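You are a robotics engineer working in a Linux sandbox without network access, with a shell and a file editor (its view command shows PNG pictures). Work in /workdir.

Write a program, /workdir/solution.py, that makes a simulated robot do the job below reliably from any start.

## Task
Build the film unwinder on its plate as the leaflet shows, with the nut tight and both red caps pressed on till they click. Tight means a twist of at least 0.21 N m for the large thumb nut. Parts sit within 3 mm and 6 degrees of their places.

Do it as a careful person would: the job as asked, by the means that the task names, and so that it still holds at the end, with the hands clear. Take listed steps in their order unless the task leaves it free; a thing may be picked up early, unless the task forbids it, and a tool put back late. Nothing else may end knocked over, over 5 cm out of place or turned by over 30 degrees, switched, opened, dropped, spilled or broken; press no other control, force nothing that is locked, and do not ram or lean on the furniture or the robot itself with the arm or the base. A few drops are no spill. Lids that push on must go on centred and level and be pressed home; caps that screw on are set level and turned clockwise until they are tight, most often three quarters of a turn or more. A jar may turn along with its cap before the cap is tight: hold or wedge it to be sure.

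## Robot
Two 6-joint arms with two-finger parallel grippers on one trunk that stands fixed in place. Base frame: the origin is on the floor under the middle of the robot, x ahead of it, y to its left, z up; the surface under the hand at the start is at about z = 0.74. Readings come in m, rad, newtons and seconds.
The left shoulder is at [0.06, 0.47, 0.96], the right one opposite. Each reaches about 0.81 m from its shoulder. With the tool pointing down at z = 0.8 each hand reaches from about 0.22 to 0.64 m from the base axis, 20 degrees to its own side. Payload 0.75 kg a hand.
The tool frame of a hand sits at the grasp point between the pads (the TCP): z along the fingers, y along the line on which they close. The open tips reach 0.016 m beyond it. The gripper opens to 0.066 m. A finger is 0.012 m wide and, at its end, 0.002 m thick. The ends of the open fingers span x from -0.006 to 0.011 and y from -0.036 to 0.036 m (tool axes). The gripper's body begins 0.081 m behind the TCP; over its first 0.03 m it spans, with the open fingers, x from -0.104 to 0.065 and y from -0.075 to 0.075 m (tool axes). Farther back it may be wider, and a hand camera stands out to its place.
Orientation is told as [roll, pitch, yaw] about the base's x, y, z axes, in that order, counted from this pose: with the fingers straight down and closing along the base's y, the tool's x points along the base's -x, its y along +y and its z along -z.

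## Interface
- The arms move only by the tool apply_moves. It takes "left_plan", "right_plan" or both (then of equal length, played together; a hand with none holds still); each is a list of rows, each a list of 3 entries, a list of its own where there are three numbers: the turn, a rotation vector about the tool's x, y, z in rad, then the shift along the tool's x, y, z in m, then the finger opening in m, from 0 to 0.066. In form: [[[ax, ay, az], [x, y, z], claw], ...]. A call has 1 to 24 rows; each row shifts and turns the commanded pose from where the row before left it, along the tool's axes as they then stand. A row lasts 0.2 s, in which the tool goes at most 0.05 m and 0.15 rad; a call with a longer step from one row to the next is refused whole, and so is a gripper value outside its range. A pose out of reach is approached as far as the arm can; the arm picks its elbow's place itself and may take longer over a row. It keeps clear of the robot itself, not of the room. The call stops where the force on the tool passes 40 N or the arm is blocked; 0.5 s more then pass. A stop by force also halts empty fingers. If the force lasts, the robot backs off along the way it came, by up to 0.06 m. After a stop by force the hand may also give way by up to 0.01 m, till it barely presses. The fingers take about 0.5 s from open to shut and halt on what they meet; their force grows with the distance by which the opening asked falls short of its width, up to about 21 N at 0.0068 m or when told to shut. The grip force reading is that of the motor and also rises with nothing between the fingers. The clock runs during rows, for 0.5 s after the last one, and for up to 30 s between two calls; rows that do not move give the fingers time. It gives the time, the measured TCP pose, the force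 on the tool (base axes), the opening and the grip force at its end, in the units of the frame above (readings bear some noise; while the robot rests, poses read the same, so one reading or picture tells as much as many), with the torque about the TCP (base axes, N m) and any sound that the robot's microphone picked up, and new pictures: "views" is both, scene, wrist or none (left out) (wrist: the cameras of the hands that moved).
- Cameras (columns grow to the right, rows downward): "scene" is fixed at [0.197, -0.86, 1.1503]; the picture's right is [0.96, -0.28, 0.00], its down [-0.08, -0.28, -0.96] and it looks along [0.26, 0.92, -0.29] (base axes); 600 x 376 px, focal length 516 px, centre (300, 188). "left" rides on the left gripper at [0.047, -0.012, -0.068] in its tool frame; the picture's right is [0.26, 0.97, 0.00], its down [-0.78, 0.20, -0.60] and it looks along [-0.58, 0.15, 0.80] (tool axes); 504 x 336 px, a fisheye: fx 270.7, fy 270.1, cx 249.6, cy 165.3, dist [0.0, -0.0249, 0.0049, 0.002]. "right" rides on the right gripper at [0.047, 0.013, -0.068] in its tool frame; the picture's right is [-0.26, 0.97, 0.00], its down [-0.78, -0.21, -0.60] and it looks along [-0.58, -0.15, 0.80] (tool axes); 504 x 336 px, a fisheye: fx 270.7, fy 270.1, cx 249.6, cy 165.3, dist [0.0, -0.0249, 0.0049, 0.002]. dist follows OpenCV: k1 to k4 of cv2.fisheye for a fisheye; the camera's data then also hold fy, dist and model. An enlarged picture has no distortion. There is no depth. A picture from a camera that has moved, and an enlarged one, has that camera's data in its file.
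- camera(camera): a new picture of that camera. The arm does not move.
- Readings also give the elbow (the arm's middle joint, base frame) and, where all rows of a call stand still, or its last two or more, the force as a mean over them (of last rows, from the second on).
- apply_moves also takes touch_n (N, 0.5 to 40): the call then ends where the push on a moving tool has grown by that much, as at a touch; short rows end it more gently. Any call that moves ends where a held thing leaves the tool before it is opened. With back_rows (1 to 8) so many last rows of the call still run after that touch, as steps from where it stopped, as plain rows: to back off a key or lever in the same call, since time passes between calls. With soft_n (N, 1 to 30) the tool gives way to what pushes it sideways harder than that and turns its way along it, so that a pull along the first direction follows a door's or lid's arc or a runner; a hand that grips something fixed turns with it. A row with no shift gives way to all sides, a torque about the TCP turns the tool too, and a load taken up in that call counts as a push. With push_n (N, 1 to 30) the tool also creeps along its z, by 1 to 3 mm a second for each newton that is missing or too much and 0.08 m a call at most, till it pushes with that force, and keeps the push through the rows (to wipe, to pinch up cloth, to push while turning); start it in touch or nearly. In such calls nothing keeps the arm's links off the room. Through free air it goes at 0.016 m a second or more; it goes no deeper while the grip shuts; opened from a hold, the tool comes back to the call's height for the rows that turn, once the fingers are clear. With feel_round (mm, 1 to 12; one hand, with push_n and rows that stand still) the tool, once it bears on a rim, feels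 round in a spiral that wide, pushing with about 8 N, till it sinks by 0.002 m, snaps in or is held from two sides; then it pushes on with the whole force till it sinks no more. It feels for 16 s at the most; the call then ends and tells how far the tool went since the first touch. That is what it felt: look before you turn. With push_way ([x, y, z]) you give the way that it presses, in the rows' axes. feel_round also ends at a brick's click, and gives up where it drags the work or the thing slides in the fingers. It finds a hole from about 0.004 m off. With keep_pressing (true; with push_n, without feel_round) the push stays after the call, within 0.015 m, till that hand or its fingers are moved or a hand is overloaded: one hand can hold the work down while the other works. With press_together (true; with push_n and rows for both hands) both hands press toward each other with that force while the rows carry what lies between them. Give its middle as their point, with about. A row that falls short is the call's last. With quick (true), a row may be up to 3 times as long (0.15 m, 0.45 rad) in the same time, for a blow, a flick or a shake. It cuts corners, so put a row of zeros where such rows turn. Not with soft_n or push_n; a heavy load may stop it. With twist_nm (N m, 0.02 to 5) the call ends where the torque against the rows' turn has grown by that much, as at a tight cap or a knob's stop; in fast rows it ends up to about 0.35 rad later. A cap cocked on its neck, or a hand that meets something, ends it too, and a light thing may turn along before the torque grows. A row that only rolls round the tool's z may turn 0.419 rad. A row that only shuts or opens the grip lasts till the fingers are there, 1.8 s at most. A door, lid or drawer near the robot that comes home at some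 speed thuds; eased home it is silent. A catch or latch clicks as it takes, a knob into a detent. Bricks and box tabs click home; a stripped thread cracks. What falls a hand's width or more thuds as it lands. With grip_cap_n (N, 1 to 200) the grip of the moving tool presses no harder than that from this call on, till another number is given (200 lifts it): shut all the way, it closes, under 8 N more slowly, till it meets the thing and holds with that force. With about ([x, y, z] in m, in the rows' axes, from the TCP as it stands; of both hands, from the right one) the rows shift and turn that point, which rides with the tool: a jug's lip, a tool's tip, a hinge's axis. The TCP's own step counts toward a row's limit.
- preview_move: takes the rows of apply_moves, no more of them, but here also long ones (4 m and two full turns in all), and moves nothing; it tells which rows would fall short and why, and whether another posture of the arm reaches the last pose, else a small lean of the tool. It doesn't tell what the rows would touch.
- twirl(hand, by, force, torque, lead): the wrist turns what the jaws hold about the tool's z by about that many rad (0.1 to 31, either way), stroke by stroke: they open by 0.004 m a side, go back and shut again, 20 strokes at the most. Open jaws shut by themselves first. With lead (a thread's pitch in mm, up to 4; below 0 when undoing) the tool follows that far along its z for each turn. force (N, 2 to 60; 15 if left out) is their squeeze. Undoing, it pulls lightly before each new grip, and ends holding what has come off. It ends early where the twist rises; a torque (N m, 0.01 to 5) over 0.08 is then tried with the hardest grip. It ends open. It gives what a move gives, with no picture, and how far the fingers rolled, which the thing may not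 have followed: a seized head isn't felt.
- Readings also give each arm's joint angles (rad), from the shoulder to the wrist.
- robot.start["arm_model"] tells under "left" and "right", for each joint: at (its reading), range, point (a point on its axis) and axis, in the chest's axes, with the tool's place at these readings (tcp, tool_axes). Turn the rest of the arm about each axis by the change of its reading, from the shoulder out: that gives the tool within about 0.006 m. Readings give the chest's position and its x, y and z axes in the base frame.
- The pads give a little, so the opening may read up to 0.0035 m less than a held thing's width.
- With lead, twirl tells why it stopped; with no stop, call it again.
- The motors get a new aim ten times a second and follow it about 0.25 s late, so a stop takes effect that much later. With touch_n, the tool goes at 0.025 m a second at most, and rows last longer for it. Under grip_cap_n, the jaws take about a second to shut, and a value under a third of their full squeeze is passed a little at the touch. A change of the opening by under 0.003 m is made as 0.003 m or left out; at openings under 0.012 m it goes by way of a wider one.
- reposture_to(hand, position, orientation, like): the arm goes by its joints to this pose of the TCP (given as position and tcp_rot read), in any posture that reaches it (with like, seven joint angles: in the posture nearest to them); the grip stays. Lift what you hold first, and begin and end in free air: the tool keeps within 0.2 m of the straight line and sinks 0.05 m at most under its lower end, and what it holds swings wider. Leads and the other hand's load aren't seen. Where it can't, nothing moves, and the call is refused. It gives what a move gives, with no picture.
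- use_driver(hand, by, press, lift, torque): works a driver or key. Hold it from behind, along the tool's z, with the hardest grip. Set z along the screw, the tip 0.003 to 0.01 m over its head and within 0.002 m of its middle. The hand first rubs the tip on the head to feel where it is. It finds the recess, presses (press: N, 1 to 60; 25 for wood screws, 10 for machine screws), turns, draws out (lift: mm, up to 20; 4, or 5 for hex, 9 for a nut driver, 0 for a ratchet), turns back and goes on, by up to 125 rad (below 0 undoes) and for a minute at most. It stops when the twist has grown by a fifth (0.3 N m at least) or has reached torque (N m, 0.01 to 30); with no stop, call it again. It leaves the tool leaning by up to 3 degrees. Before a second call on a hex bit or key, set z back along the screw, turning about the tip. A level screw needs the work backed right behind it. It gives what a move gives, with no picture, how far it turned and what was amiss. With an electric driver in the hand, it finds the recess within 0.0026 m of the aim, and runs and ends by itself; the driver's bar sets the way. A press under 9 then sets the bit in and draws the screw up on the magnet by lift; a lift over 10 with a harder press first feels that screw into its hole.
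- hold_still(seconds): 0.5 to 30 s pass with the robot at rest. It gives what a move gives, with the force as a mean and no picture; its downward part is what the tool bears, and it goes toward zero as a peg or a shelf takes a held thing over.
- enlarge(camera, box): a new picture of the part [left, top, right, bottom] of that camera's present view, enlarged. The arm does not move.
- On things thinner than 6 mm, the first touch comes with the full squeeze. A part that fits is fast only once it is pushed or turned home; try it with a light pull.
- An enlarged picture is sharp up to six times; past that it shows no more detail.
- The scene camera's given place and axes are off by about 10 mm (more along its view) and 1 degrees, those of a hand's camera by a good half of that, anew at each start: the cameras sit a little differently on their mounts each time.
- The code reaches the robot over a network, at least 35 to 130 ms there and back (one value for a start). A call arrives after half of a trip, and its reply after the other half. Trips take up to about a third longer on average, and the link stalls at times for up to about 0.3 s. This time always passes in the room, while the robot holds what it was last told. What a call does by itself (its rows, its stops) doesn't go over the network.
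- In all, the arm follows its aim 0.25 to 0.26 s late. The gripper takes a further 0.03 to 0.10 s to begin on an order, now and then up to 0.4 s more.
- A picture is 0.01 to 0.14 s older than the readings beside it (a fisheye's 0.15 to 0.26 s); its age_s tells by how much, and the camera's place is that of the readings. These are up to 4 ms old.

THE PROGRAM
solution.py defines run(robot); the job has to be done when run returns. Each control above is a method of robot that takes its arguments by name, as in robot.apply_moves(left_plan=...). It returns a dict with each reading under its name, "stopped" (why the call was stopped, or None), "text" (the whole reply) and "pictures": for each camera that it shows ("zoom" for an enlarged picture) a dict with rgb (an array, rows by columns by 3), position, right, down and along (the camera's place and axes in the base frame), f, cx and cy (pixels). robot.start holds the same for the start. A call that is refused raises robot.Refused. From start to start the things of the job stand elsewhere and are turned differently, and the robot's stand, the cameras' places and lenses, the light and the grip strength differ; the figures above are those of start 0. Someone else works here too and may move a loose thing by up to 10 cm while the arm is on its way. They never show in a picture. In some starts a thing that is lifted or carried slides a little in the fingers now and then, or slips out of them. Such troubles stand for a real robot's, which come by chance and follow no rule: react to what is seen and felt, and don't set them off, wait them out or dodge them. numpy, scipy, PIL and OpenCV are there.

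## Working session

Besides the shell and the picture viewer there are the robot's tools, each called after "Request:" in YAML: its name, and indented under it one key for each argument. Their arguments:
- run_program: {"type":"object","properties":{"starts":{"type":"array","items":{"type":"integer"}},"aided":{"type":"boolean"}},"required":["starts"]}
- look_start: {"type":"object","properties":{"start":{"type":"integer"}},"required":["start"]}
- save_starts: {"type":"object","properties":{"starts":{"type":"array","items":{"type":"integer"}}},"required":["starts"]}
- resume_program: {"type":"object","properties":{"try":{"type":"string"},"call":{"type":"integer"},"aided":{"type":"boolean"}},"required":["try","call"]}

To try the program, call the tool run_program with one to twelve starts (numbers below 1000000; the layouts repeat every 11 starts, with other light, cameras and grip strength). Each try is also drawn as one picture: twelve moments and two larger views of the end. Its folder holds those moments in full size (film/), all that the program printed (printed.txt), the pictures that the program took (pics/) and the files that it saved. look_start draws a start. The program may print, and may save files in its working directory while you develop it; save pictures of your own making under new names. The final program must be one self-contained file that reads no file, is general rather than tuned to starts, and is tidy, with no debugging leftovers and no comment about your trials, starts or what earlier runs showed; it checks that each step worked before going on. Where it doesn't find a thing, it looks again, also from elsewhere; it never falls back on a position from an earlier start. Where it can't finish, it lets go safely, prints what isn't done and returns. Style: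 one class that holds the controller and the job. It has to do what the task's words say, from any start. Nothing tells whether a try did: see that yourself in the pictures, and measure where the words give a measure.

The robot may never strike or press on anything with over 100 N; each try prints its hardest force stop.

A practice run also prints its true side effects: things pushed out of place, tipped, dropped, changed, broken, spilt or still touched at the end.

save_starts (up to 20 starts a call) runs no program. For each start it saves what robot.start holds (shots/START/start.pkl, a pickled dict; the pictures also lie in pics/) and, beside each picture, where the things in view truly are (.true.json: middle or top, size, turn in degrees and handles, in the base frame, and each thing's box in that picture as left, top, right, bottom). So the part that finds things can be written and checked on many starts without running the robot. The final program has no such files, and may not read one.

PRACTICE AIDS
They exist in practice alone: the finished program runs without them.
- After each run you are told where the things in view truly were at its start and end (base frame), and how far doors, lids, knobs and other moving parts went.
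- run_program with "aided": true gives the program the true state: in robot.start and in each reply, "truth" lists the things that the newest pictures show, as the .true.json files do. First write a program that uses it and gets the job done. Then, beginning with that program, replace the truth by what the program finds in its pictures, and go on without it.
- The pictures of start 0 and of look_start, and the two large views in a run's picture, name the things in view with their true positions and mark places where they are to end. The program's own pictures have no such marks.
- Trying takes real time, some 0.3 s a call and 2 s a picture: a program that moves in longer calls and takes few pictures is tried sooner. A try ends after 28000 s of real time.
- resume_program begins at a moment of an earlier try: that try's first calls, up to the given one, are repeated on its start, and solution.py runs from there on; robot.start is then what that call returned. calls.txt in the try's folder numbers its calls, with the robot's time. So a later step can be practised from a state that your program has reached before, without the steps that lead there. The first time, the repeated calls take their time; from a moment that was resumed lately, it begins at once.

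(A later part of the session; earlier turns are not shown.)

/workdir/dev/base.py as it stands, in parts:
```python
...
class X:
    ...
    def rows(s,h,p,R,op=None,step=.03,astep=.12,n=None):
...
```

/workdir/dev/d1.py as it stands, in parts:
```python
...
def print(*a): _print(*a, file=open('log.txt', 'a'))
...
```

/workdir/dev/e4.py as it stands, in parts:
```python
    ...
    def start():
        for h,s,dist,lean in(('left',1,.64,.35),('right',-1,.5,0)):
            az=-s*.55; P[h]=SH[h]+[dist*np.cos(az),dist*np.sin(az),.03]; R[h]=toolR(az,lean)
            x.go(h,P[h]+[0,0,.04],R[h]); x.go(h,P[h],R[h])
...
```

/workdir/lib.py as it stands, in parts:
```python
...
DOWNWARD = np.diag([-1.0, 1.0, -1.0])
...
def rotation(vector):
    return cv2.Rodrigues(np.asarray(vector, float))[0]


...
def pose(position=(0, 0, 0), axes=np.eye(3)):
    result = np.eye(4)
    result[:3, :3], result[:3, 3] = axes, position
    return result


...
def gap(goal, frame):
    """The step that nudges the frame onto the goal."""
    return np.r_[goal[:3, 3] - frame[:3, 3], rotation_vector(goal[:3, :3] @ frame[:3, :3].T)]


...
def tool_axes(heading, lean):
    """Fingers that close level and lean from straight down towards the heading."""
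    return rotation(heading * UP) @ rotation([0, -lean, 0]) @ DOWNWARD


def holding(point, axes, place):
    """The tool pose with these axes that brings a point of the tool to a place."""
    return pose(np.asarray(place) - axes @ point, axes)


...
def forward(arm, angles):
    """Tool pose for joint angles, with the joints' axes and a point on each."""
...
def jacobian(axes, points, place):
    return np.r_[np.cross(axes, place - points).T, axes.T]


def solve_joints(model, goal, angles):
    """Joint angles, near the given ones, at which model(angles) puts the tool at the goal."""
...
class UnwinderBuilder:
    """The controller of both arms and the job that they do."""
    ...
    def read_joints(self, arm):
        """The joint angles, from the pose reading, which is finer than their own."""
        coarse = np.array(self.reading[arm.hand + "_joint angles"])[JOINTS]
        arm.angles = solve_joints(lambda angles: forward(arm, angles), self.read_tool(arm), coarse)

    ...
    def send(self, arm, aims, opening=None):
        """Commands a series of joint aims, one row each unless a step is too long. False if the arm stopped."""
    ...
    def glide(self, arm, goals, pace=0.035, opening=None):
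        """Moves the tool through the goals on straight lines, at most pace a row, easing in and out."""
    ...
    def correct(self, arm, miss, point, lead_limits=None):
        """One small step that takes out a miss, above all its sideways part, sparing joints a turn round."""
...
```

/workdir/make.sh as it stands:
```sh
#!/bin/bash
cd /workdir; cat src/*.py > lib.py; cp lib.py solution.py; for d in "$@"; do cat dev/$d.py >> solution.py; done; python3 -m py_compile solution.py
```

View /workdir/v/col.png

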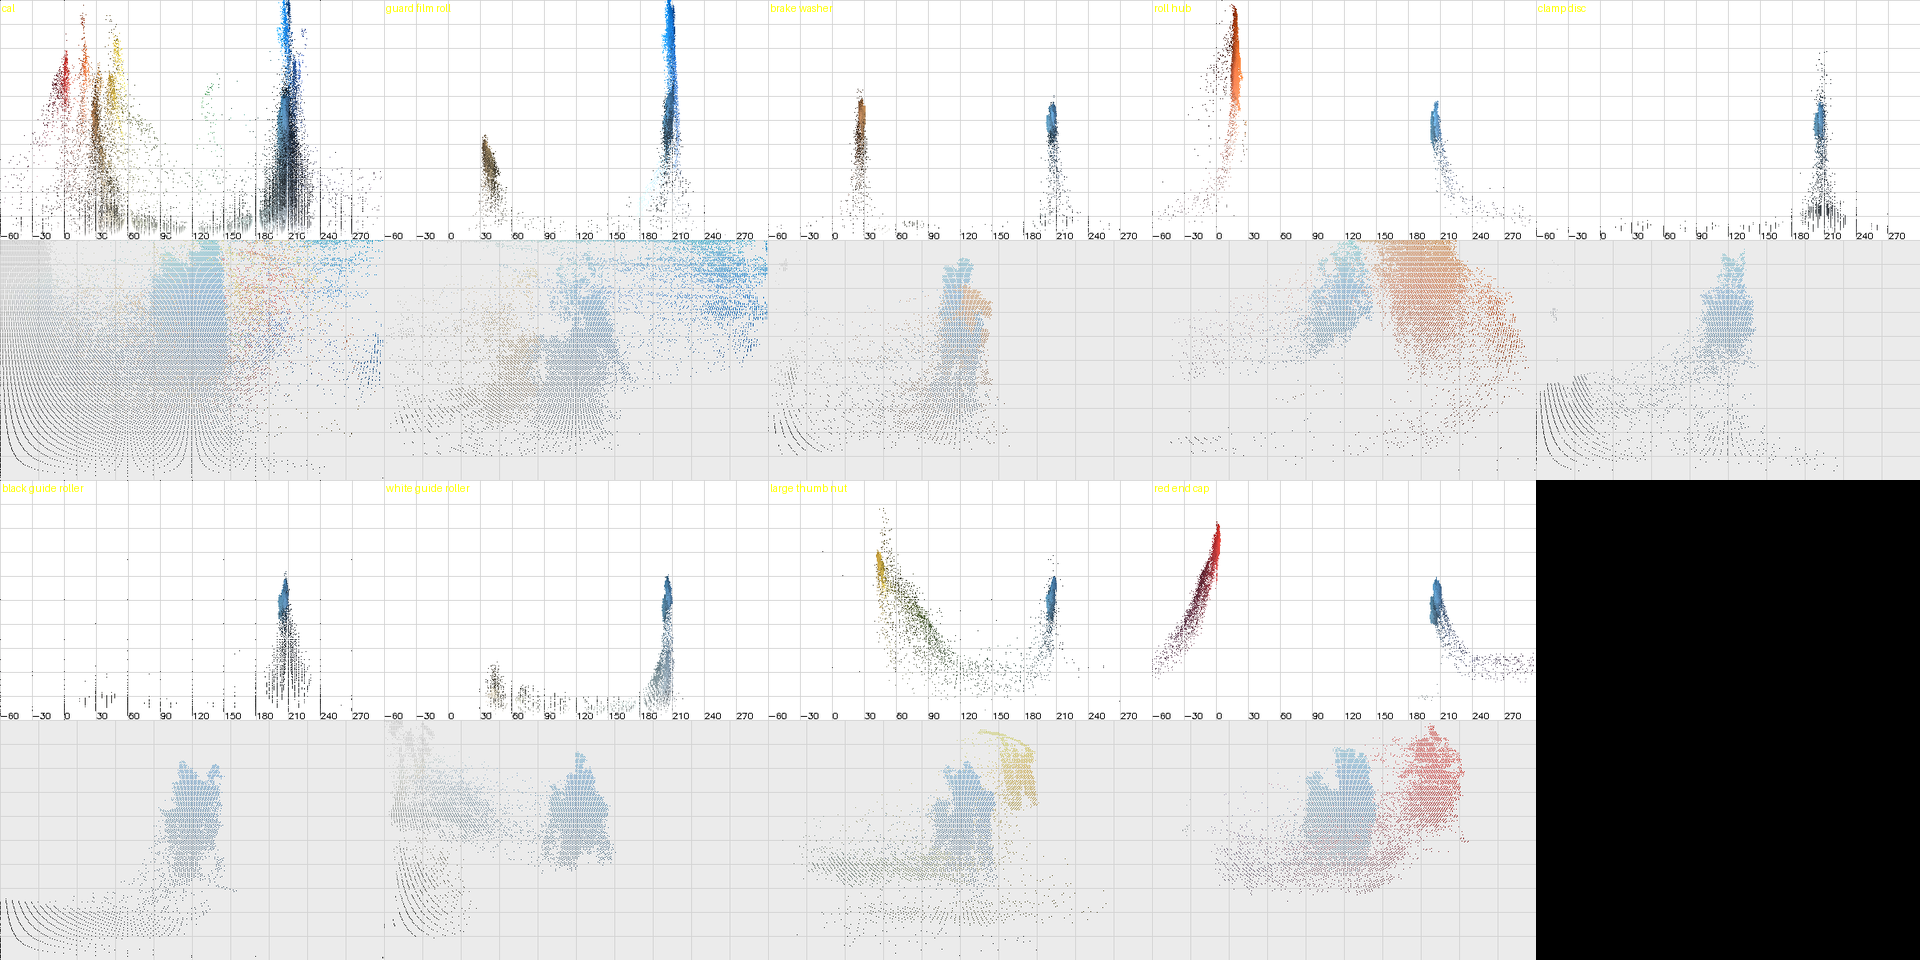

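```bash
cd /workdir && grep settle runs/009_start15/log.txt | cut -c1-170; cat > /tmp/s3.py <<'E'
import sys; sys.path.insert(0,'/workdir')
import pickle, numpy as np
from lib import *
np.set_printoptions(linewidth=220,suppress=True,precision=1,formatter={'float':lambda x:f'{x:6.1f}'})
LOG,arms=pickle.load(open('runs/009_start15/log.pkl','rb'))
n=0
for h,t,aim,q,F,k in LOG:
    p=forward(arms[h],q)[0][:3,3]
    if h=='right' and p[0]<.33 and p[2]<.9 and n<22: n+=1; print(t,k,p*1e3,'q',q*100,'lead',(aim-q)*1e3,F[:3])
print(arms['right'].limits.T, arms['right'].points, arms['right'].axes)
E
python3 /tmp/s3.py; python3 -c "
import pickle
s=pickle.load(open('shots/0/start.pkl','rb')); print(s.keys()); print(s['text'][:1500])"
```

```text
guard film roll settle True 10.3 [ 0.04  0.24  2.81  0.28 -7.93 -5.39] lead [-0.57  9.72  3.13  0.31 -1.16 -4.45]
brake washer settle False 11.8 [ -1.56  -2.69 -12.27 -15.13   6.42   1.69] lead [  21.44  317.35  127.4   -28.45 -212.14   16.81]
roll hub settle False 12.3 [ 0.09  0.18  0.26 -3.04  4.88 -6.11] lead [ -33.45  319.83   99.9  -271.79 -221.92  189.21]
clamp disc settle True 7.9 [ 0.31  0.05 -0.63  1.06  4.22  8.11] lead [   3.81  252.96  133.54 -100.35 -203.87   62.37]
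black guide roller settle True 2.8 [ 0.36 -0.06  1.   -3.7  -4.83 -4.29] lead [  -3.61  105.89  244.89 -171.59 -216.54   45.11]
white guide roller settle True 7.3 [-0.17 -0.11  1.29 -5.02  2.77 12.56] lead [  14.71  266.28  302.75  -77.26 -354.22    1.47]
large thumb nut settle False 13.8 [ -5.5   -2.35 -30.88 -21.16  47.44   0.22] lead [-502.97  313.5   296.54 -214.32 -458.54   13.52]
red end cap settle False 14.6 [ 1.94 -1.06 -1.31 -3.79 -2.09  0.14] lead [-728.71  385.7   526.2  -415.02 -573.7   121.81]
red end cap settle True 7.5 [-0.19  0.33 -0.26 -3.61  1.05  2.21] lead [-728.81  327.01  574.77 -401.63 -571.52   85.97]
64.3 14 [ 213.3 -137.4  859.2] q [ 112.7   24.2  196.4    2.7   96.2    1.6] lead [   0.0    0.0    0.0    0.0    0.0    0.0] [   0.1   -0.5   -6.9]
65.2 1 [ 217.2 -130.2  845.9] q [ 112.6   27.0  197.7    2.7   88.1    1.5] lead [   3.8   35.9   19.8   -3.9  -11.9    1.2] [   1.4    2.0    4.1]
66.0 1 [ 216.8 -131.1  842.2] q [ 112.6   27.5  198.4    2.7   86.8    1.5] lead [   5.4   57.8   28.9   -6.2  -25.2    5.7] [   0.8    1.3    4.3]
66.8 1 [ 216.7 -131.3  841.7] q [ 112.6   27.7  198.4    2.7   86.9    1.5] lead [   7.0   79.6   39.5   -8.6  -42.2    7.1] [   1.2    1.0    4.0]
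67.6 1 [ 216.7 -131.5  841.6] q [ 112.6   27.6  198.5    2.7   86.9    1.4] lead [   8.8  102.1   49.2  -10.9  -58.5    8.7] [   0.1    1.2    3.8]
68.5 1 [ 216.7 -131.7  841.4] q [ 112.6   27.6  198.6    2.7   86.8    1.4] lead [  10.8  124.5   58.1  -13.2  -74.0   10.5] [   0.2    0.7    3.5]
69.4 1 [ 216.6 -131.8  841.2] q [ 112.6   27.7  198.5    2.7   87.0    1.4] lead [  12.6  145.9   68.1  -15.6  -91.5   12.1] [   0.0    1.0    2.6]
70.2 1 [ 216.5 -132.0  841.1] q [ 112.6   27.7  198.6    2.7   86.9    1.4] lead [  14.5  167.8   76.9  -18.0 -108.0   13.7] [   0.9   -1.0    2.5]
71.1 1 [ 216.1 -132.0  840.8] q [ 112.7   27.7  198.7    2.7   86.8    1.5] lead [  15.4  189.5   84.8  -20.3 -123.4   14.5] [   0.5   -0.2    4.0]
71.9 1 [ 216.1 -132.1  840.6] q [ 112.6   27.8  198.7    2.7   86.7    1.5] lead [  16.6  211.1   92.5  -22.8 -138.4   15.6] [   0.4    0.7    3.9]
72.8 1 [ 216.0 -132.2  840.5] q [ 112.7   27.7  198.8    2.7   86.6    1.5] lead [  17.6  232.8   99.5  -25.2 -153.0   16.6] [   0.3   -0.2    3.5]
73.6 1 [ 216.0 -132.3  840.4] q [ 112.6   27.8  198.8    2.7   86.7    1.5] lead [  18.8  254.1  107.1  -27.6 -168.6   17.8] [  -0.4   -0.9    3.1]
74.4 1 [ 216.2 -132.5  840.2] q [ 112.7   27.8  198.8    2.5   86.7    1.7] lead [  19.7  275.2  114.1  -27.5 -183.4   16.9] [  -1.1   -0.4    3.0]
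75.3 1 [ 216.2 -132.5  840.1] q [ 112.7   27.8  198.8    2.5   86.6    1.7] lead [  20.6  296.2  121.1  -27.9 -198.0   16.9] [   0.7   -1.8    2.7]
76.1 1 [ 216.1 -132.6  840.0] q [ 112.7   27.8  198.9    2.5   86.6    1.7] lead [  21.4  317.3  127.4  -28.5 -212.1   16.8] [  -0.8   -1.0    2.5]
80.6 13 [ 279.9 -268.6  832.0] q [  65.3   13.3  225.9   18.5   79.0   -7.6] lead [ -22.0  336.7   99.3 -189.4 -237.4  103.9] [   1.5    0.4    4.4]
81.5 1 [ 297.3 -277.2  827.2] q [  62.9   15.8  223.9   11.6   76.8   -6.7] lead [ -32.8  322.5   88.9 -242.8 -233.1  159.8] [  -5.9   -4.2    2.5]
82.3 1 [ 307.6 -282.6  826.9] q [  61.6   16.2  223.3    7.2   75.2   -3.9] lead [ -33.3  319.5   90.7 -267.7 -227.7  185.1] [  -5.9   -4.1    2.1]
83.2 1 [ 314.1 -286.7  829.0] q [  60.8   16.0  222.4    3.8   75.6   -0.9] lead [ -27.7  281.1   98.8 -270.0 -216.8  191.5] [  -1.4    0.3   -6.5]
84.0 1 [ 314.7 -286.7  830.5] q [  61.2   15.7  222.2    2.5   76.0    0.8] lead [ -23.3  280.5  115.1 -267.0 -216.3  191.8] [   7.1    3.9   -4.3]
85.1 1 [ 312.4 -287.9  831.3] q [  61.3   15.1  222.6    2.5   76.7    1.2] lead [ -23.0  281.5  117.5 -267.3 -217.8  193.9] [   7.5    4.2   -4.5]
85.9 1 [ 310.6 -289.4  831.1] q [  61.5   14.6  223.5    2.0   76.4    1.6] lead [ -23.7  286.3  112.6 -263.5 -215.5  193.0] [   7.3    4.2   -4.3]
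[[  -3.1   -1.8    0.0   -3.1   -1.8   -3.1]
 [   3.1    1.2    3.1    3.1    2.2    3.1]] [[   0.1   -0.5    0.9]
 [   0.1   -0.5    1.0]
 [   0.1   -0.5    1.3]
 [   0.3   -0.4    1.2]
 [   0.3   -0.4    1.2]
 [   0.3   -0.4    1.1]] [[   0.0    0.0    1.0]
 [  -0.4    0.9    0.0]
 [  -0.4    0.9    0.0]
 [   0.9    0.3   -0.2]
 [  -0.4    0.9    0.0]
 [  -0.0   -0.0   -1.0]]
dict_keys(['stopped', 'text', 'clock', 'left_position', 'left_tcp_rot', 'left_wrist_force', 'left_moment', 'left_opening', 'left_grip_force', 'left_joint angles', 'left_elbow', 'right_position', 'right_tcp_rot', 'right_wrist_force', 'right_moment', 'right_opening', 'right_grip_force', 'right_joint angles', 'right_elbow', 'chest position', 'chest axes', 'pictures', 'arm_model'])
clock: 0.0
left_position: [0.3414, 0.0938, 1.038]
left_tcp_rot: [0.01, 0.009, 0.0]
left_wrist_force: [-0.1, 0.9, 0.8]
left_moment: [-0.06, 0.0, 0.03]
left_opening: 0.066
left_grip_force: 0.1
left_joint angles: [0.929, 0.408, 0.0, 1.075, 0.002, 1.672, 0.927]
left_elbow: [0.1639, 0.3313, 1.2119]
right_position: [0.3433, -0.2392, 1.0529]
right_tcp_rot: [-0.006, 0.007, 0.0]
right_wrist_force: [0.1, -0.2, 0.6]
right_moment: [-0.01, 0.02, 0.0]
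right_opening: 0.066
right_grip_force: 0.0
right_joint angles: [0.682, 0.026, 0.0, 1.564, 0.0, 1.562, 0.682]
right_elbow: [0.1119, -0.4269, 1.2578]
chest position: [-0.0, 0.0, 0.96]
chest axes: [[1.0, 0.0004, 0.0], [-0.0004, 1.0, 0.0], [0.0, 0.0, 1.0]]
```

View /workdir/runs/009_start15/film.png

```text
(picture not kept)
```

```bash
cd /workdir && cat > dev/p1.py <<'E'

np.set_printoptions(linewidth=200, suppress=True, precision=1)
UnwinderBuilder.setup = lambda self: None
def run(robot):
    b = UnwinderBuilder(robot); out = open('log.txt', 'w')
    def P(*a): print(*a, file=out, flush=True)
    L, R = b.arms.values()
    b.glide(L, [pose((.27, .33, 1.0), tool_axes(-.3, 0))])
    b.glide(R, [pose((.3, -.13, .92), tool_axes(.5, 0))], opening=.05)
    P(b.reading.keys()); P(b.reading['text'])
    def preview(arm, goals, op):
        last = forward(arm, arm.aim)[0]; rows = []
        for g in goals:
            s = gap(g, last); rows.append([(s[3:] @ last[:3, :3]).tolist(), (s[:3] @ last[:3, :3]).tolist(), op]); last = g
        return robot.preview_move(**{arm.hand + '_plan': rows})
    def g(x, h, l, z=.742): return holding(np.array([.002, 0, .016]), tool_axes(h, l), (x, -.134, z))
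    r = preview(R, [g(.3, 0, 0, .88), g(.3, 0, 0)], .05); P(r.keys()); P(r['text'])
    r = preview(R, [g(.214, 1.1, 0, .88), g(.214, 1.1, 0)], .05); P(r['text']); P({k: v for k, v in r.items() if k != 'text'})
    r = preview(R, [g(.7, .4, 0, .88), g(.7, .4, 0)], .05); P(r['text'])
    for h, l in ((0, 0), (0, -.3), (0, .3), (.5, 0), (1.1, 0), (1.57, 0), (3.14, 0), (3.14, .3)):
        r = preview(R, [g(.3, h / 2, l, .88), g(.3, h, l, .88)] + [g(.3 - .01 * i, h, l) for i in range(14)], .05); P(h, l, r['text'][:900])
    r = preview(R, [g(.3, 0, 0, .9)] + [g(.12, 0, 0, .9 - .005 * i) for i in range(20)], .05); P(r['text'][:900])
    for z in (.88, .85, .83, .82):
        b.glide(R, [g(.2, 1.1, 0, z)]); P('GLIDE', z, b.reading['stopped'], b.reading['text'][:700], (R.aim - R.angles) * 1e3)
    b.glide(R, [g(.3, 1.1, 0, .9)]); P('BACK', b.reading['stopped'], (R.aim - R.angles) * 1e3)
    b.glide(R, [g(.54, .6, 0, .9)]); P('OUT', b.reading['stopped'], (R.aim - R.angles) * 1e3)
    for i in range(2):
        r = robot.apply_moves(right_plan=[[[0, 0, 0], [-.01, 0, 0], .05]] * 3); P('FAR', r['stopped'], r['text'][:700])
E
./make.sh p1
```

```text
(no output)
```

Request:
run_program:
  starts: [15]

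```text
start 15: the program ran to its end; ended at 17 s after 22 calls; force stops 0; side effects: none; picture: runs/010_start15/film.png
truly, at the start (base frame, m): brake washer middle [0.214, -0.134, 0.744], turned -169.0 degrees; roll hub middle [0.311, -0.288, 0.756], turned -145.0 degrees; guard film roll middle [0.315, 0.017, 0.755], turned -127.0 degrees; clamp disc middle [0.318, -0.136, 0.747], turned -34.0 degrees; black guide roller middle [0.594, -0.138, 0.762], turned 55.0 degrees; white guide roller middle [0.431, -0.008, 0.762], turned -2.0 degrees; large thumb nut middle [0.601, -0.224, 0.747], turned -117.0 degrees; red end cap middle [0.556, -0.323, 0.747], turned -91.0 degrees; red end cap middle [0.595, -0.346, 0.747], turned 45.0 degrees; yellow lead middle [0.326, 0.129, 0.743]; yellow plug middle [0.451, 0.107, 0.746], turned 90.0 degrees; red tape gun middle [0.409, -0.471, 0.769], turned 10.0 degrees; yellow plug middle [0.451, 0.151, 0.746], turned 90.0 degrees; blue plug middle [0.451, 0.195, 0.746], turned 90.0 degrees; blue lead middle [0.326, 0.217, 0.743]; blue plug middle [0.451, 0.239, 0.746], turned 90.0 degrees
truly, at the end (base frame, m): brake washer middle [0.214, -0.134, 0.744], turned -169.0 degrees; roll hub middle [0.311, -0.288, 0.756], turned -145.0 degrees; guard film roll middle [0.315, 0.017, 0.755], turned -127.0 degrees; clamp disc middle [0.318, -0.136, 0.747], turned -34.0 degrees; black guide roller middle [0.594, -0.138, 0.762], turned 55.0 degrees; white guide roller middle [0.431, -0.008, 0.762], turned -2.0 degrees; large thumb nut middle [0.601, -0.224, 0.747], turned -117.0 degrees; red end cap middle [0.556, -0.323, 0.747], turned -91.0 degrees; red end cap middle [0.595, -0.346, 0.747], turned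 45.0 degrees; unwinder leaflet middle [0.755, -0.144, 0.873], turned -88.0 degrees; red lead middle [0.326, 0.305, 0.743]; blue lead middle [0.326, 0.217, 0.743]; yellow plug middle [0.451, 0.107, 0.746], turned 90.0 degrees; red plug middle [0.451, 0.327, 0.746], turned 90.0 degrees; white plug middle [0.451, 0.371, 0.746], turned 90.0 degrees; red plug middle [0.451, 0.283, 0.746], turned 90.0 degrees
```

```bash
cd /workdir && cat runs/010_start15/log.txt | cut -c1-700 | grep -v "^left_\|^chest\|_elbow\|_grip_force\|_moment\|joint angles:"
```

```text
clock: 5.4
right_position: [0.2991, -0.1338, 0.9155]
right_tcp_rot: [-0.014, 0.014, 0.497]
right_wrist_force: [-5.2, -6.9, 0.6]
right_opening: 0.05
right joints allow a turn about the tool's z of: [2.618, -3.491]
dict_keys(['stopped', 'text', 'every row is in reach', 'pictures'])
every row is in reach
right hand would fall short: row 2 (row 2: the arm would meet the robot's body; short by 0.063 m and 0.0 rad; no clear posture reaches the last pose from here; it does with the tool turned by [-0.157, 0.506, 0.0] rad about the base axes)
{'stopped': None, 'right hand would fall short': "row 2 (row 2: the arm would meet the robot's body; short by 0.063 m and 0.0 rad; no clear posture reaches the last pose from here; it does with the tool turned by [-0.157, 0.506, 0.0] rad about the base axes)", 'pictures': {}}
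right hand would fall short: row 1, 2 (row 1: the arm is stretched; short by 0.162 m and 0.035 rad; no clear posture reaches the last pose from here)
0 0 right hand would fall short: row 11, 12, 13, 14, 15, 16 (row 11: the arm would meet the robot's body; short by 0.011 m and 0.0 rad; no clear posture reaches the last pose from here)
0 -0.3 right hand would fall short: row 16 (row 16: the arm would meet the robot's body; short by 0.011 m and 0.0 rad; no clear posture reaches the last pose from here)
0 0.3 right hand would fall short: row 7, 8, 9, 10, 11, 12, 13, 14, 15, 16 (row 7: the arm would meet the robot's body; short by 0.004 m and 0.0 rad; no clear posture reaches the last pose from here)
0.5 0 right hand would fall short: row 11, 12, 13, 14, 15, 16 (row 11: the arm would meet the robot's body; short by 0.009 m and 0.0 rad; no clear posture reaches the last pose from here)
1.1 0 right hand would fall short: row 9, 10, 11, 12, 13, 14, 15, 16 (row 9: the arm would meet the robot's body; short by 0.005 m and 0.0 rad; no clear posture reaches the last pose from here)
1.57 0 right hand would fall short: row 9, 10, 11, 12, 13, 14, 15, 16 (row 9: the arm would meet the robot's body; short by 0.009 m and 0.0 rad; no clear posture reaches the last pose from here)
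3.14 0 right hand would fall short: row 13, 14, 15, 16 (row 13: the arm would meet the robot's body; short by 0.004 m and 0.0 rad; no clear posture reaches the last pose from here)
3.14 0.3 right hand would fall short: row 15, 16 (row 15: the arm would meet the robot's body; short by 0.004 m and 0.0 rad; no clear posture reaches the last pose from here)
right hand would fall short: row 16, 17, 18, 19, 20, 21 (row 16: the arm would meet the robot's body; short by 0.005 m and 0.0 rad; no clear posture reaches the last pose from here)
GLIDE 0.88 None clock: 9.1
right_position: [0.2025, -0.1291, 0.8945]
right_tcp_rot: [-0.002, -0.009, 1.094]
right_wrist_force: [4.5, 9.1, -1.1]
right_opening: 0.05
right joints allow a turn about the tool's z of: [2.967, -3.142]
GLIDE 0.85 None clock: 9.9
right_position: [0.2012, -0.1309, 0.868]
right_tcp_rot: [-0.002, 0.002, 1.103]
right_wrist_force: [0.3, 0.8, 3.4]
right_opening: 0.05
right joints allow a turn about the tool's z of: [2.967, -3.142]
GLIDE 0.83 None clock: 10.8
right_position: [0.2009, -0.1322, 0.8537]
right_tcp_rot: [-0.001, -0.002, 1.105]
right_wrist_force: [0.2, 1.6, 3.6]
right_opening: 0.05
right hand out of reach, approached as far as the arm can: row 1 (row 1: the arm would meet the robot [ -4.7  18.5  18.4  15.7 -30.1 -12.8]
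GLIDE 0.82 None clock: 11.6
right_position: [0.2008, -0.1325, 0.8532]
right_tcp_rot: [-0.001, -0.002, 1.105]
right_wrist_force: [0.1, 1.7, 4.5]
right_opening: 0.05
right hand out of reach, approached as far as the arm can: row 1 (row 1: the arm would meet the robo [ -5.3  57.   31.9  17.2 -80.1  -3.3]
BACK None [ -9.7  35.3  39.7  15.4 -70.5  -3. ]
OUT None [ -13.7  -52.4  190.     6.3 -139.     2.9]
FAR None clock: 16.6
right_position: [0.5379, -0.132, 0.9103]
right_tcp_rot: [0.01, 0.003, 0.604]
right_wrist_force: [-9.3, -5.4, -0.7]
right_opening: 0.05
right hand out of reach, approached as far as the arm can: row 1 (row 1: the arm is stretched; short by 
FAR None clock: 17.4
right_position: [0.5382, -0.1319, 0.9105]
right_tcp_rot: [0.01, 0.002, 0.604]
right_wrist_force: [-8.5, -4.9, 0.2]
right_opening: 0.05
right hand out of reach, approached as far as the arm can: row 1 (row 1: the arm is stretched; short by 
```

```bash
cd /workdir
cat > dev/p2.py <<'E'

import pickle
np.set_printoptions(linewidth=200, suppress=True, precision=1)
UnwinderBuilder.setup = lambda self: None
def run(robot):
    b = UnwinderBuilder(robot); out = open('log.txt', 'w'); LOG = []
    def P(*a): print(*a, file=out, flush=True)
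    L, R = b.arms.values()
    def rec(tag):
        F = np.r_[b.reading['right_wrist_force'], b.reading['right_moment']]; t, a, p = forward(R, R.angles)
        LOG.append((tag, R.aim - R.angles, jacobian(a, p, t[:3, 3]).T @ F, F)); P(tag, t[:3, 3] * 1e3, 'lead', (R.aim - R.angles) * 1e3, F[:3], F[3:] * 100, b.reading['stopped'])
    def g(h, l, z): return holding(np.array([.002, 0, .016]), tool_axes(h, l), (.385, -.19, z))
    for h, l in ((.7, 0), (.7, .35), (0, .3)):
        b.glide(R, [g(h, l, .86)], opening=0); b.glide(R, [g(h, l, .76)])
        for i in range(22):
            b.correct(R, np.r_[0, 0, -.003, 0, 0, 0], (0, 0, .016)); rec('down')
            if b.reading['right_wrist_force'][2] > 22: break
        a0 = R.aim.copy()
        for j, d in ((0, .02), (3, .05), (4, .03), (2, .015)):
            for s in (1, -1): b.send(R, [a0 + s * d * np.eye(6)[j]] * 2); rec(f'j{j}')
        b.send(R, [a0]); b.send(R, [R.angles]); R.way[:] = 0
        b.glide(R, [g(h, l, .86)]); rec('up')
    t0 = b.reading['clock']
    b.reading = robot.reposture_to(hand='right', position=[.4, -.2, .9], orientation=[0, -.2, .5], like=b.reading['right_joint angles']); b.read_joints(R)
    R.aim = solve_joints(lambda a: forward(R, a), pose((.4, -.2, .9), rotation([0, 0, .5]) @ rotation([0, -.2, 0]) @ DOWNWARD), R.angles); rec('repost'); P(b.reading['clock'] - t0, b.reading['text'][-300:])
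    for z in (.85, .8, .9): b.glide(R, [g(.7, 0, z)]); rec('after')
    pickle.dump(LOG, open('log.pkl', 'wb'))
E
./make.sh p2
```

```text
(no output)
```

Request:
run_program:
  starts: [0]

```text
start 0: the program ran to its end; ended at 71 s after 71 calls; force stops 3, the hardest at 46 N; side effects: none; picture: runs/011_start0/film.png
truly, at the start (base frame, m): brake washer middle [0.625, -0.157, 0.744], turned 161.0 degrees; roll hub middle [0.28, -0.224, 0.756], turned -105.0 degrees; guard film roll middle [0.322, 0.089, 0.755], turned -88.0 degrees; clamp disc middle [0.248, -0.064, 0.747], turned -46.0 degrees; black guide roller middle [0.474, -0.236, 0.762], turned -136.0 degrees; white guide roller middle [0.625, -0.223, 0.762], turned -103.0 degrees; large thumb nut middle [0.367, -0.096, 0.747], turned 87.0 degrees; red end cap middle [0.524, -0.284, 0.747], turned -118.0 degrees; red end cap middle [0.606, -0.048, 0.747], turned -147.0 degrees; yellow lead middle [0.326, 0.179, 0.743]; yellow plug middle [0.451, 0.157, 0.746], turned 90.0 degrees; yellow plug middle [0.451, 0.201, 0.746], turned 90.0 degrees; blue lead middle [0.326, 0.267, 0.743]; red tape gun middle [0.409, -0.421, 0.769], turned 10.0 degrees; blue plug middle [0.451, 0.245, 0.746], turned 90.0 degrees; blue plug middle [0.451, 0.289, 0.746], turned 90.0 degrees
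truly, at the end (base frame, m): brake washer middle [0.625, -0.157, 0.744], turned 161.0 degrees; roll hub middle [0.275, -0.301, 0.756], turned -108.0 degrees; guard film roll middle [0.322, 0.089, 0.755], turned -88.0 degrees; clamp disc middle [0.248, -0.064, 0.747], turned -46.0 degrees; black guide roller middle [0.474, -0.236, 0.762], turned -136.0 degrees; white guide roller middle [0.625, -0.223, 0.762], turned -103.0 degrees; large thumb nut middle [0.367, -0.096, 0.747], turned 87.0 degrees; red end cap middle [0.524, -0.284, 0.747], turned -118.0 degrees; red end cap middle [0.606, -0.048, 0.747], turned -147.0 degrees; red tape gun middle [0.409, -0.421, 0.769], turned 10.0 degrees; yellow lead middle [0.326, 0.179, 0.743]; yellow plug middle [0.451, 0.157, 0.746], turned 90.0 degrees; yellow plug middle [0.451, 0.201, 0.746], turned 90.0 degrees; blue lead middle [0.326, 0.267, 0.743]; blue plug middle [0.451, 0.245, 0.746], turned 90.0 degrees; blue plug middle [0.451, 0.289, 0.746], turned 90.0 degrees
```

```bash
cd /workdir && cut -c1-170 runs/011_start0/log.txt | awk 'NR<=50 || /up|repost|after|joints allow/ || !/^(down|j[0-9])/' | tail -62; python3 - <<'E'
import pickle,numpy as np
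L=pickle.load(open('/workdir/runs/011_start0/log.pkl','rb'))
L=[l for l in L if l[0] not in('up','repost','after')]
A=np.array([l[1] for l in L]);T=np.array([l[2] for l in L])
for j in range(6): print(j,np.polyfit(A[:,j],T[:,j],1).round(2),np.corrcoef(A[:,j],T[:,j])[0,1].round(2),(A[:,j].std()*1e3).round(1))
E
```

```text
down [ 386.6 -186.3  770.8] lead [ 4.   6.   6.4  2.8 -5.2 -1.1] [ 1.6 -0.1  2.6] [-14.  25.  -3.] None
down [ 385.8 -185.7  768. ] lead [ 1.8  7.   5.4  2.8 -5.1 -3.3] [ 0.5 -0.9  2.8] [-15.  28.  -2.] None
down [ 385.5 -185.9  765.2] lead [ 1.7  7.3  5.5  2.7 -7.5 -3.4] [-0.9 -0.8  4.7] [-14.  22.  -4.] None
down [ 385.1 -186.7  762.3] lead [  2.5   7.1   6.3   2.5 -13.   -2.4] [-2.7 -2.8  3. ] [-18.  26.  -2.] None
down [ 385.1 -186.1  759.4] lead [ 1.4  7.8  5.3  2.6 -9.6 -3.6] [-0.7 -1.3  3.2] [-13.  22.  -2.] None
down [ 385.6 -185.8  756.5] lead [ 1.7  7.6  6.2  2.7 -8.3 -3.4] [-0.1 -1.1  4. ] [-21.  22.  -6.] None
down [ 385.7 -185.7  756.3] lead [  1.6  14.2   5.9   2.7 -13.7  -3.5] [-4.5 -3.5  9.1] [-20.  24.  -4.] None
down [ 385.8 -185.7  756.2] lead [  1.8  20.7   6.3   2.7 -20.7  -3.3] [-4.9 -4.9 15.8] [-22.  38.  -4.] None
down [ 385.9 -185.7  756.1] lead [  1.9  27.2   6.7   2.7 -27.7  -3.1] [-6.6 -6.9 22.1] [-33.  38.  -3.] None
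j0 [ 385.8 -185.5  756.1] lead [ 17.7  27.5   6.1  14.2 -26.6  -8.6] [ -2.5 -11.6  24.7] [-41.  36.  -9.] None
j0 [ 386.1 -185.9  756.1] lead [-15.6  29.9   1.   -2.9 -18.7  -1.7] [-7.1 -0.8 25.5] [-55.  61.  10.] None
j3 [ 386.1 -186.1  756.1] lead [ 11.6  30.4  -0.1  25.5 -17.7   2.2] [-1.1 -8.7 23. ] [-54.  31.  24.] None
j3 [ 385.8 -185.2  756.2] lead [ -9.7  29.6   2.  -14.2 -19.6  -3.7] [-13.   -4.8  21.6] [-11.  41. -14.] None
j4 [ 385.9 -185.4  756.3] lead [ 1.4 28.1  5.7  2.7  4.3  5.4] [-3.2 -3.1 14.7] [ 18. -23.  13.] None
j4 [ 386.3 -185.3  756.1] lead [  2.7  29.1   2.7  -0.1 -48.6   4.6] [-11.7 -11.7  32.6] [-80.  81.  10.] None
j2 [ 386.1 -185.5  756.2] lead [  2.8  30.9  14.5  -0.  -15.2   4.6] [-2.9 -2.7 22.9] [-21.  15.   4.] None
j2 [ 386.2 -185.3  756.2] lead [  2.6  28.2  -9.8  -0.1 -23.1   4.6] [-18.3 -15.9  21.3] [-7.  0.  3.] None
up [ 385.3 -191.   870.6] lead [ -0.3 -22.8 -12.5  -0.1   7.2   3. ] [-0.3 -0.2 -4.9] [ 16. -20.  -2.] None
down [ 385.1 -192.4  774.6] lead [  4.2  10.5  11.4 -16.2  -6.6  20.9] [1.5 1.9 3.6] [-20.  22.  -1.] None
down [ 384.8 -192.5  771.1] lead [  3.9   9.6  10.2 -15.6  -4.5  20. ] [0.8 0.3 2.8] [-21.  24.  -3.] None
down [ 384.8 -192.5  768.2] lead [  3.9   9.8  10.3 -15.5  -4.8  19.8] [0.8 0.4 3.8] [-15.  21.  -2.] None
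down [ 384.6 -193.1  764.2] lead [ 4.   7.9  8.4 -9.7 -1.2 13.3] [ 0.7 -1.5  2. ] [  8. -11.  -3.] None
down [ 382.9 -194.5  760.5] lead [  4.3   8.1   8.2 -13.7 -12.6  16.5] [-3.4 -3.5  3. ] [-4.  2.  2.] None
down [ 382.8 -194.4  758.8] lead [  3.5  11.7   8.4  -9.6 -16.9   9.8] [-1.8 -3.   8.9] [-24.  30.  -2.] None
down [ 383.1 -194.2  758.7] lead [  3.2  19.9   6.9  -5.9 -20.    6.8] [-4.3 -4.6 16.3] [-38.  43.  -3.] None
down [ 383.2 -194.3  758.6] lead [  2.   29.3   0.2  10.  -14.5  -9.1] [-7.6 -7.2 26. ] [-48.  60.  -4.] None
j0 [ 383.  -194.1  758.7] lead [21.9 30.1 -2.2  5.  -9.8  6.9] [ -7.8 -15.1  23.4] [-25.  18.  -1.] None
j0 [ 383.6 -194.3  758.8] lead [-16.   29.8  -0.9  -3.6 -10.7 -11.7] [-11.9  -1.3  16.2] [-3. 31. -9.] None
j3 [ 383.9 -194.3  758.9] lead [  7.2  29.8  -0.4  17.8 -10.6  -5. ] [ -6.6 -11.5  19.7] [-30.  19.  13.] None
j3 [ 383.4 -193.6  758.7] lead [ -3.1  29.   -0.1   3.3 -10.7 -11.3] [-8.6 -7.8 20.2] [-13.  24.  -7.] None
j4 [ 383.7 -194.   758.8] lead [ 3.8 29.2  1.  -6.3 17.  16.1] [-2.  -4.1 15.5] [-1. -7.  8.] None
j4 [ 384.7 -192.3  759.2] lead [0. 0. 0. 0. 0. 0.] [-0.7  1.1 -0.1] [ 4. -9.  4.] stopped in row 2 (right hand): the force on the tool passed its limit at 40 N (the readi
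j2 [ 384.7 -192.4  759.1] lead [ -2.2  28.4  13.7  47.1   2.4 -56.8] [ 3.5  2.  13.8] [-20.  20.  -8.] None
j2 [ 385.2 -192.   758.7] lead [ -0.4  25.3  -9.2  25.9  -7.2 -26.9] [-14.  -12.6  18.5] [-1.  2.  3.] None
up [ 380.8 -193.4  869.8] lead [  1.1 -23.6 -13.   12.1  19.4 -15. ] [ 0.4 -0.6 -5.4] [ 12. -18.   0.] None
down [ 383.6 -188.7  775.1] lead [  2.3   9.7  12.1  -2.2 -16.    1.7] [2.1 1.7 4.3] [-23.  16. -14.] None
down [ 383.2 -188.7  771.9] lead [  2.    9.7  11.1  -3.2 -15.2   2.7] [1.6 1.  3.3] [-22.  13. -12.] None
down [ 383.1 -188.8  768.9] lead [  1.6  10.    9.9  -0.5 -14.1  -0.6] [1.  2.5 2.6] [-25.  13. -10.] None
down [ 383.3 -189.   766.3] lead [  2.5  11.2   9.5  -1.6 -14.    2.8] [0.3 0.8 2.8] [-26.  16. -10.] None
down [ 383.  -189.3  763. ] lead [  1.8  10.5   9.1   0.9 -15.2  -1.1] [1.2 1.2 3.7] [-29.  17.  -9.] None
down [ 383.  -189.2  760. ] lead [  2.1  10.7   8.8  -0.1 -13.9  -2.6] [1.4 1.7 3.6] [-27.  15. -10.] None
down [ 383.  -189.1  758.1] lead [  2.   13.3   9.2  -2.9 -16.7   3.3] [-1.5 -0.8  8.8] [-33.  13.  -6.] None
down [ 383.2 -189.1  758. ] lead [  3.1  21.1   8.5 -11.1 -21.   15.9] [-3.   0.  16.3] [-37.  32. -12.] None
down [ 383.2 -189.1  758. ] lead [  3.   29.6   6.3 -14.  -24.7  17.8] [-5.9 -2.1 20.9] [-39.  37.  -9.] None
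down [ 383.3 -189.1  757.9] lead [  2.5  37.1   5.5 -16.1 -30.5  19.5] [-10.6  -6.9  28.5] [-46.  53. -12.] None
j0 [ 383.1 -188.9  757.9] lead [ 17.6  37.3   2.1   8.1 -28.6   3.1] [ -8.8 -14.9  31.9] [-42.  39.  -8.] None
j0 [ 383.  -188.9  758.2] lead [0. 0. 0. 0. 0. 0.] [-3.8 -3.6  4.6] [19. -1.  9.] stopped in row 2 (right hand): the force on the tool passed its limit at 41 N (the readi
j3 [ 383.7 -189.2  758.1] lead [ 11.6  40.5   2.2   3.6 -17.6  16.8] [-6.5 -8.4 27.6] [-58.  35.   3.] None
j3 [ 384.  -185.6  758.1] lead [ -8.6  36.6  -1.4  -8.4 -10.8   8.1] [-10.2  -3.5  22.5] [-25.  46.  -9.] None
up [ 383.8 -190.5  872. ] lead [ -0.9 -28.3   0.5   7.8   2.5  -5.6] [-0.2 -0.5 -5.9] [ 19. -15.   6.] None
repost [ 395.  -202.7  883.6] lead [ -2.4 -29.8 -12.4  -0.1   3.5  -0.8] [-2.1 -0.2 -4.6] [ 14. -24.   0.] None
1.4000000000000057 .14, -0.24, 0.0]
right_opening: 0.0
right_grip_force: 0.0
right_joint angles: [0.691, 0.274, 0.0, 1.827, -0.047, 0.881, 0.216]
right_elbow: [0.167, -0.3821, 1.2328]
chest position: [0.0, 0.0, 0.9598]
chest axes: [[1.0, 0.0, 0.0], [0.0, 1.0, 0.0], [0.0, 0.0, 1.0]]
stops so far: 3, the hardest at 46 N
after [ 387.2 -190.7  861.9] lead [  5.6  -5.1 -16.    2.1   9.5  -3.3] [-5.9 -5.8  0.2] [ 11. -20.   2.] None
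after [ 386.6 -187.3  818.5] lead [ 3.2 -1.2 -4.7  2.1 -0.8 -3.7] [1.8 0.7 3.7] [-22.  15.   2.] None
after [ 384.1 -189.3  914.9] lead [ -2.  -30.1 -21.4  -2.2   6.8   0.1] [-0.5  0.9 -5.3] [ 14. -26.   0.] None
0 [-1.4084e+02  1.4000e-01] -0.89 6.5
1 [-243.31    0.54] -0.93 11.9
2 [-235.27    0.75] -0.74 5.7
3 [-11.9   -0.07] -0.46 11.5
4 [-7.699e+01 -1.000e-02] -0.67 10.8
5 [-1.71 -0.  ] -0.3 12.6
```

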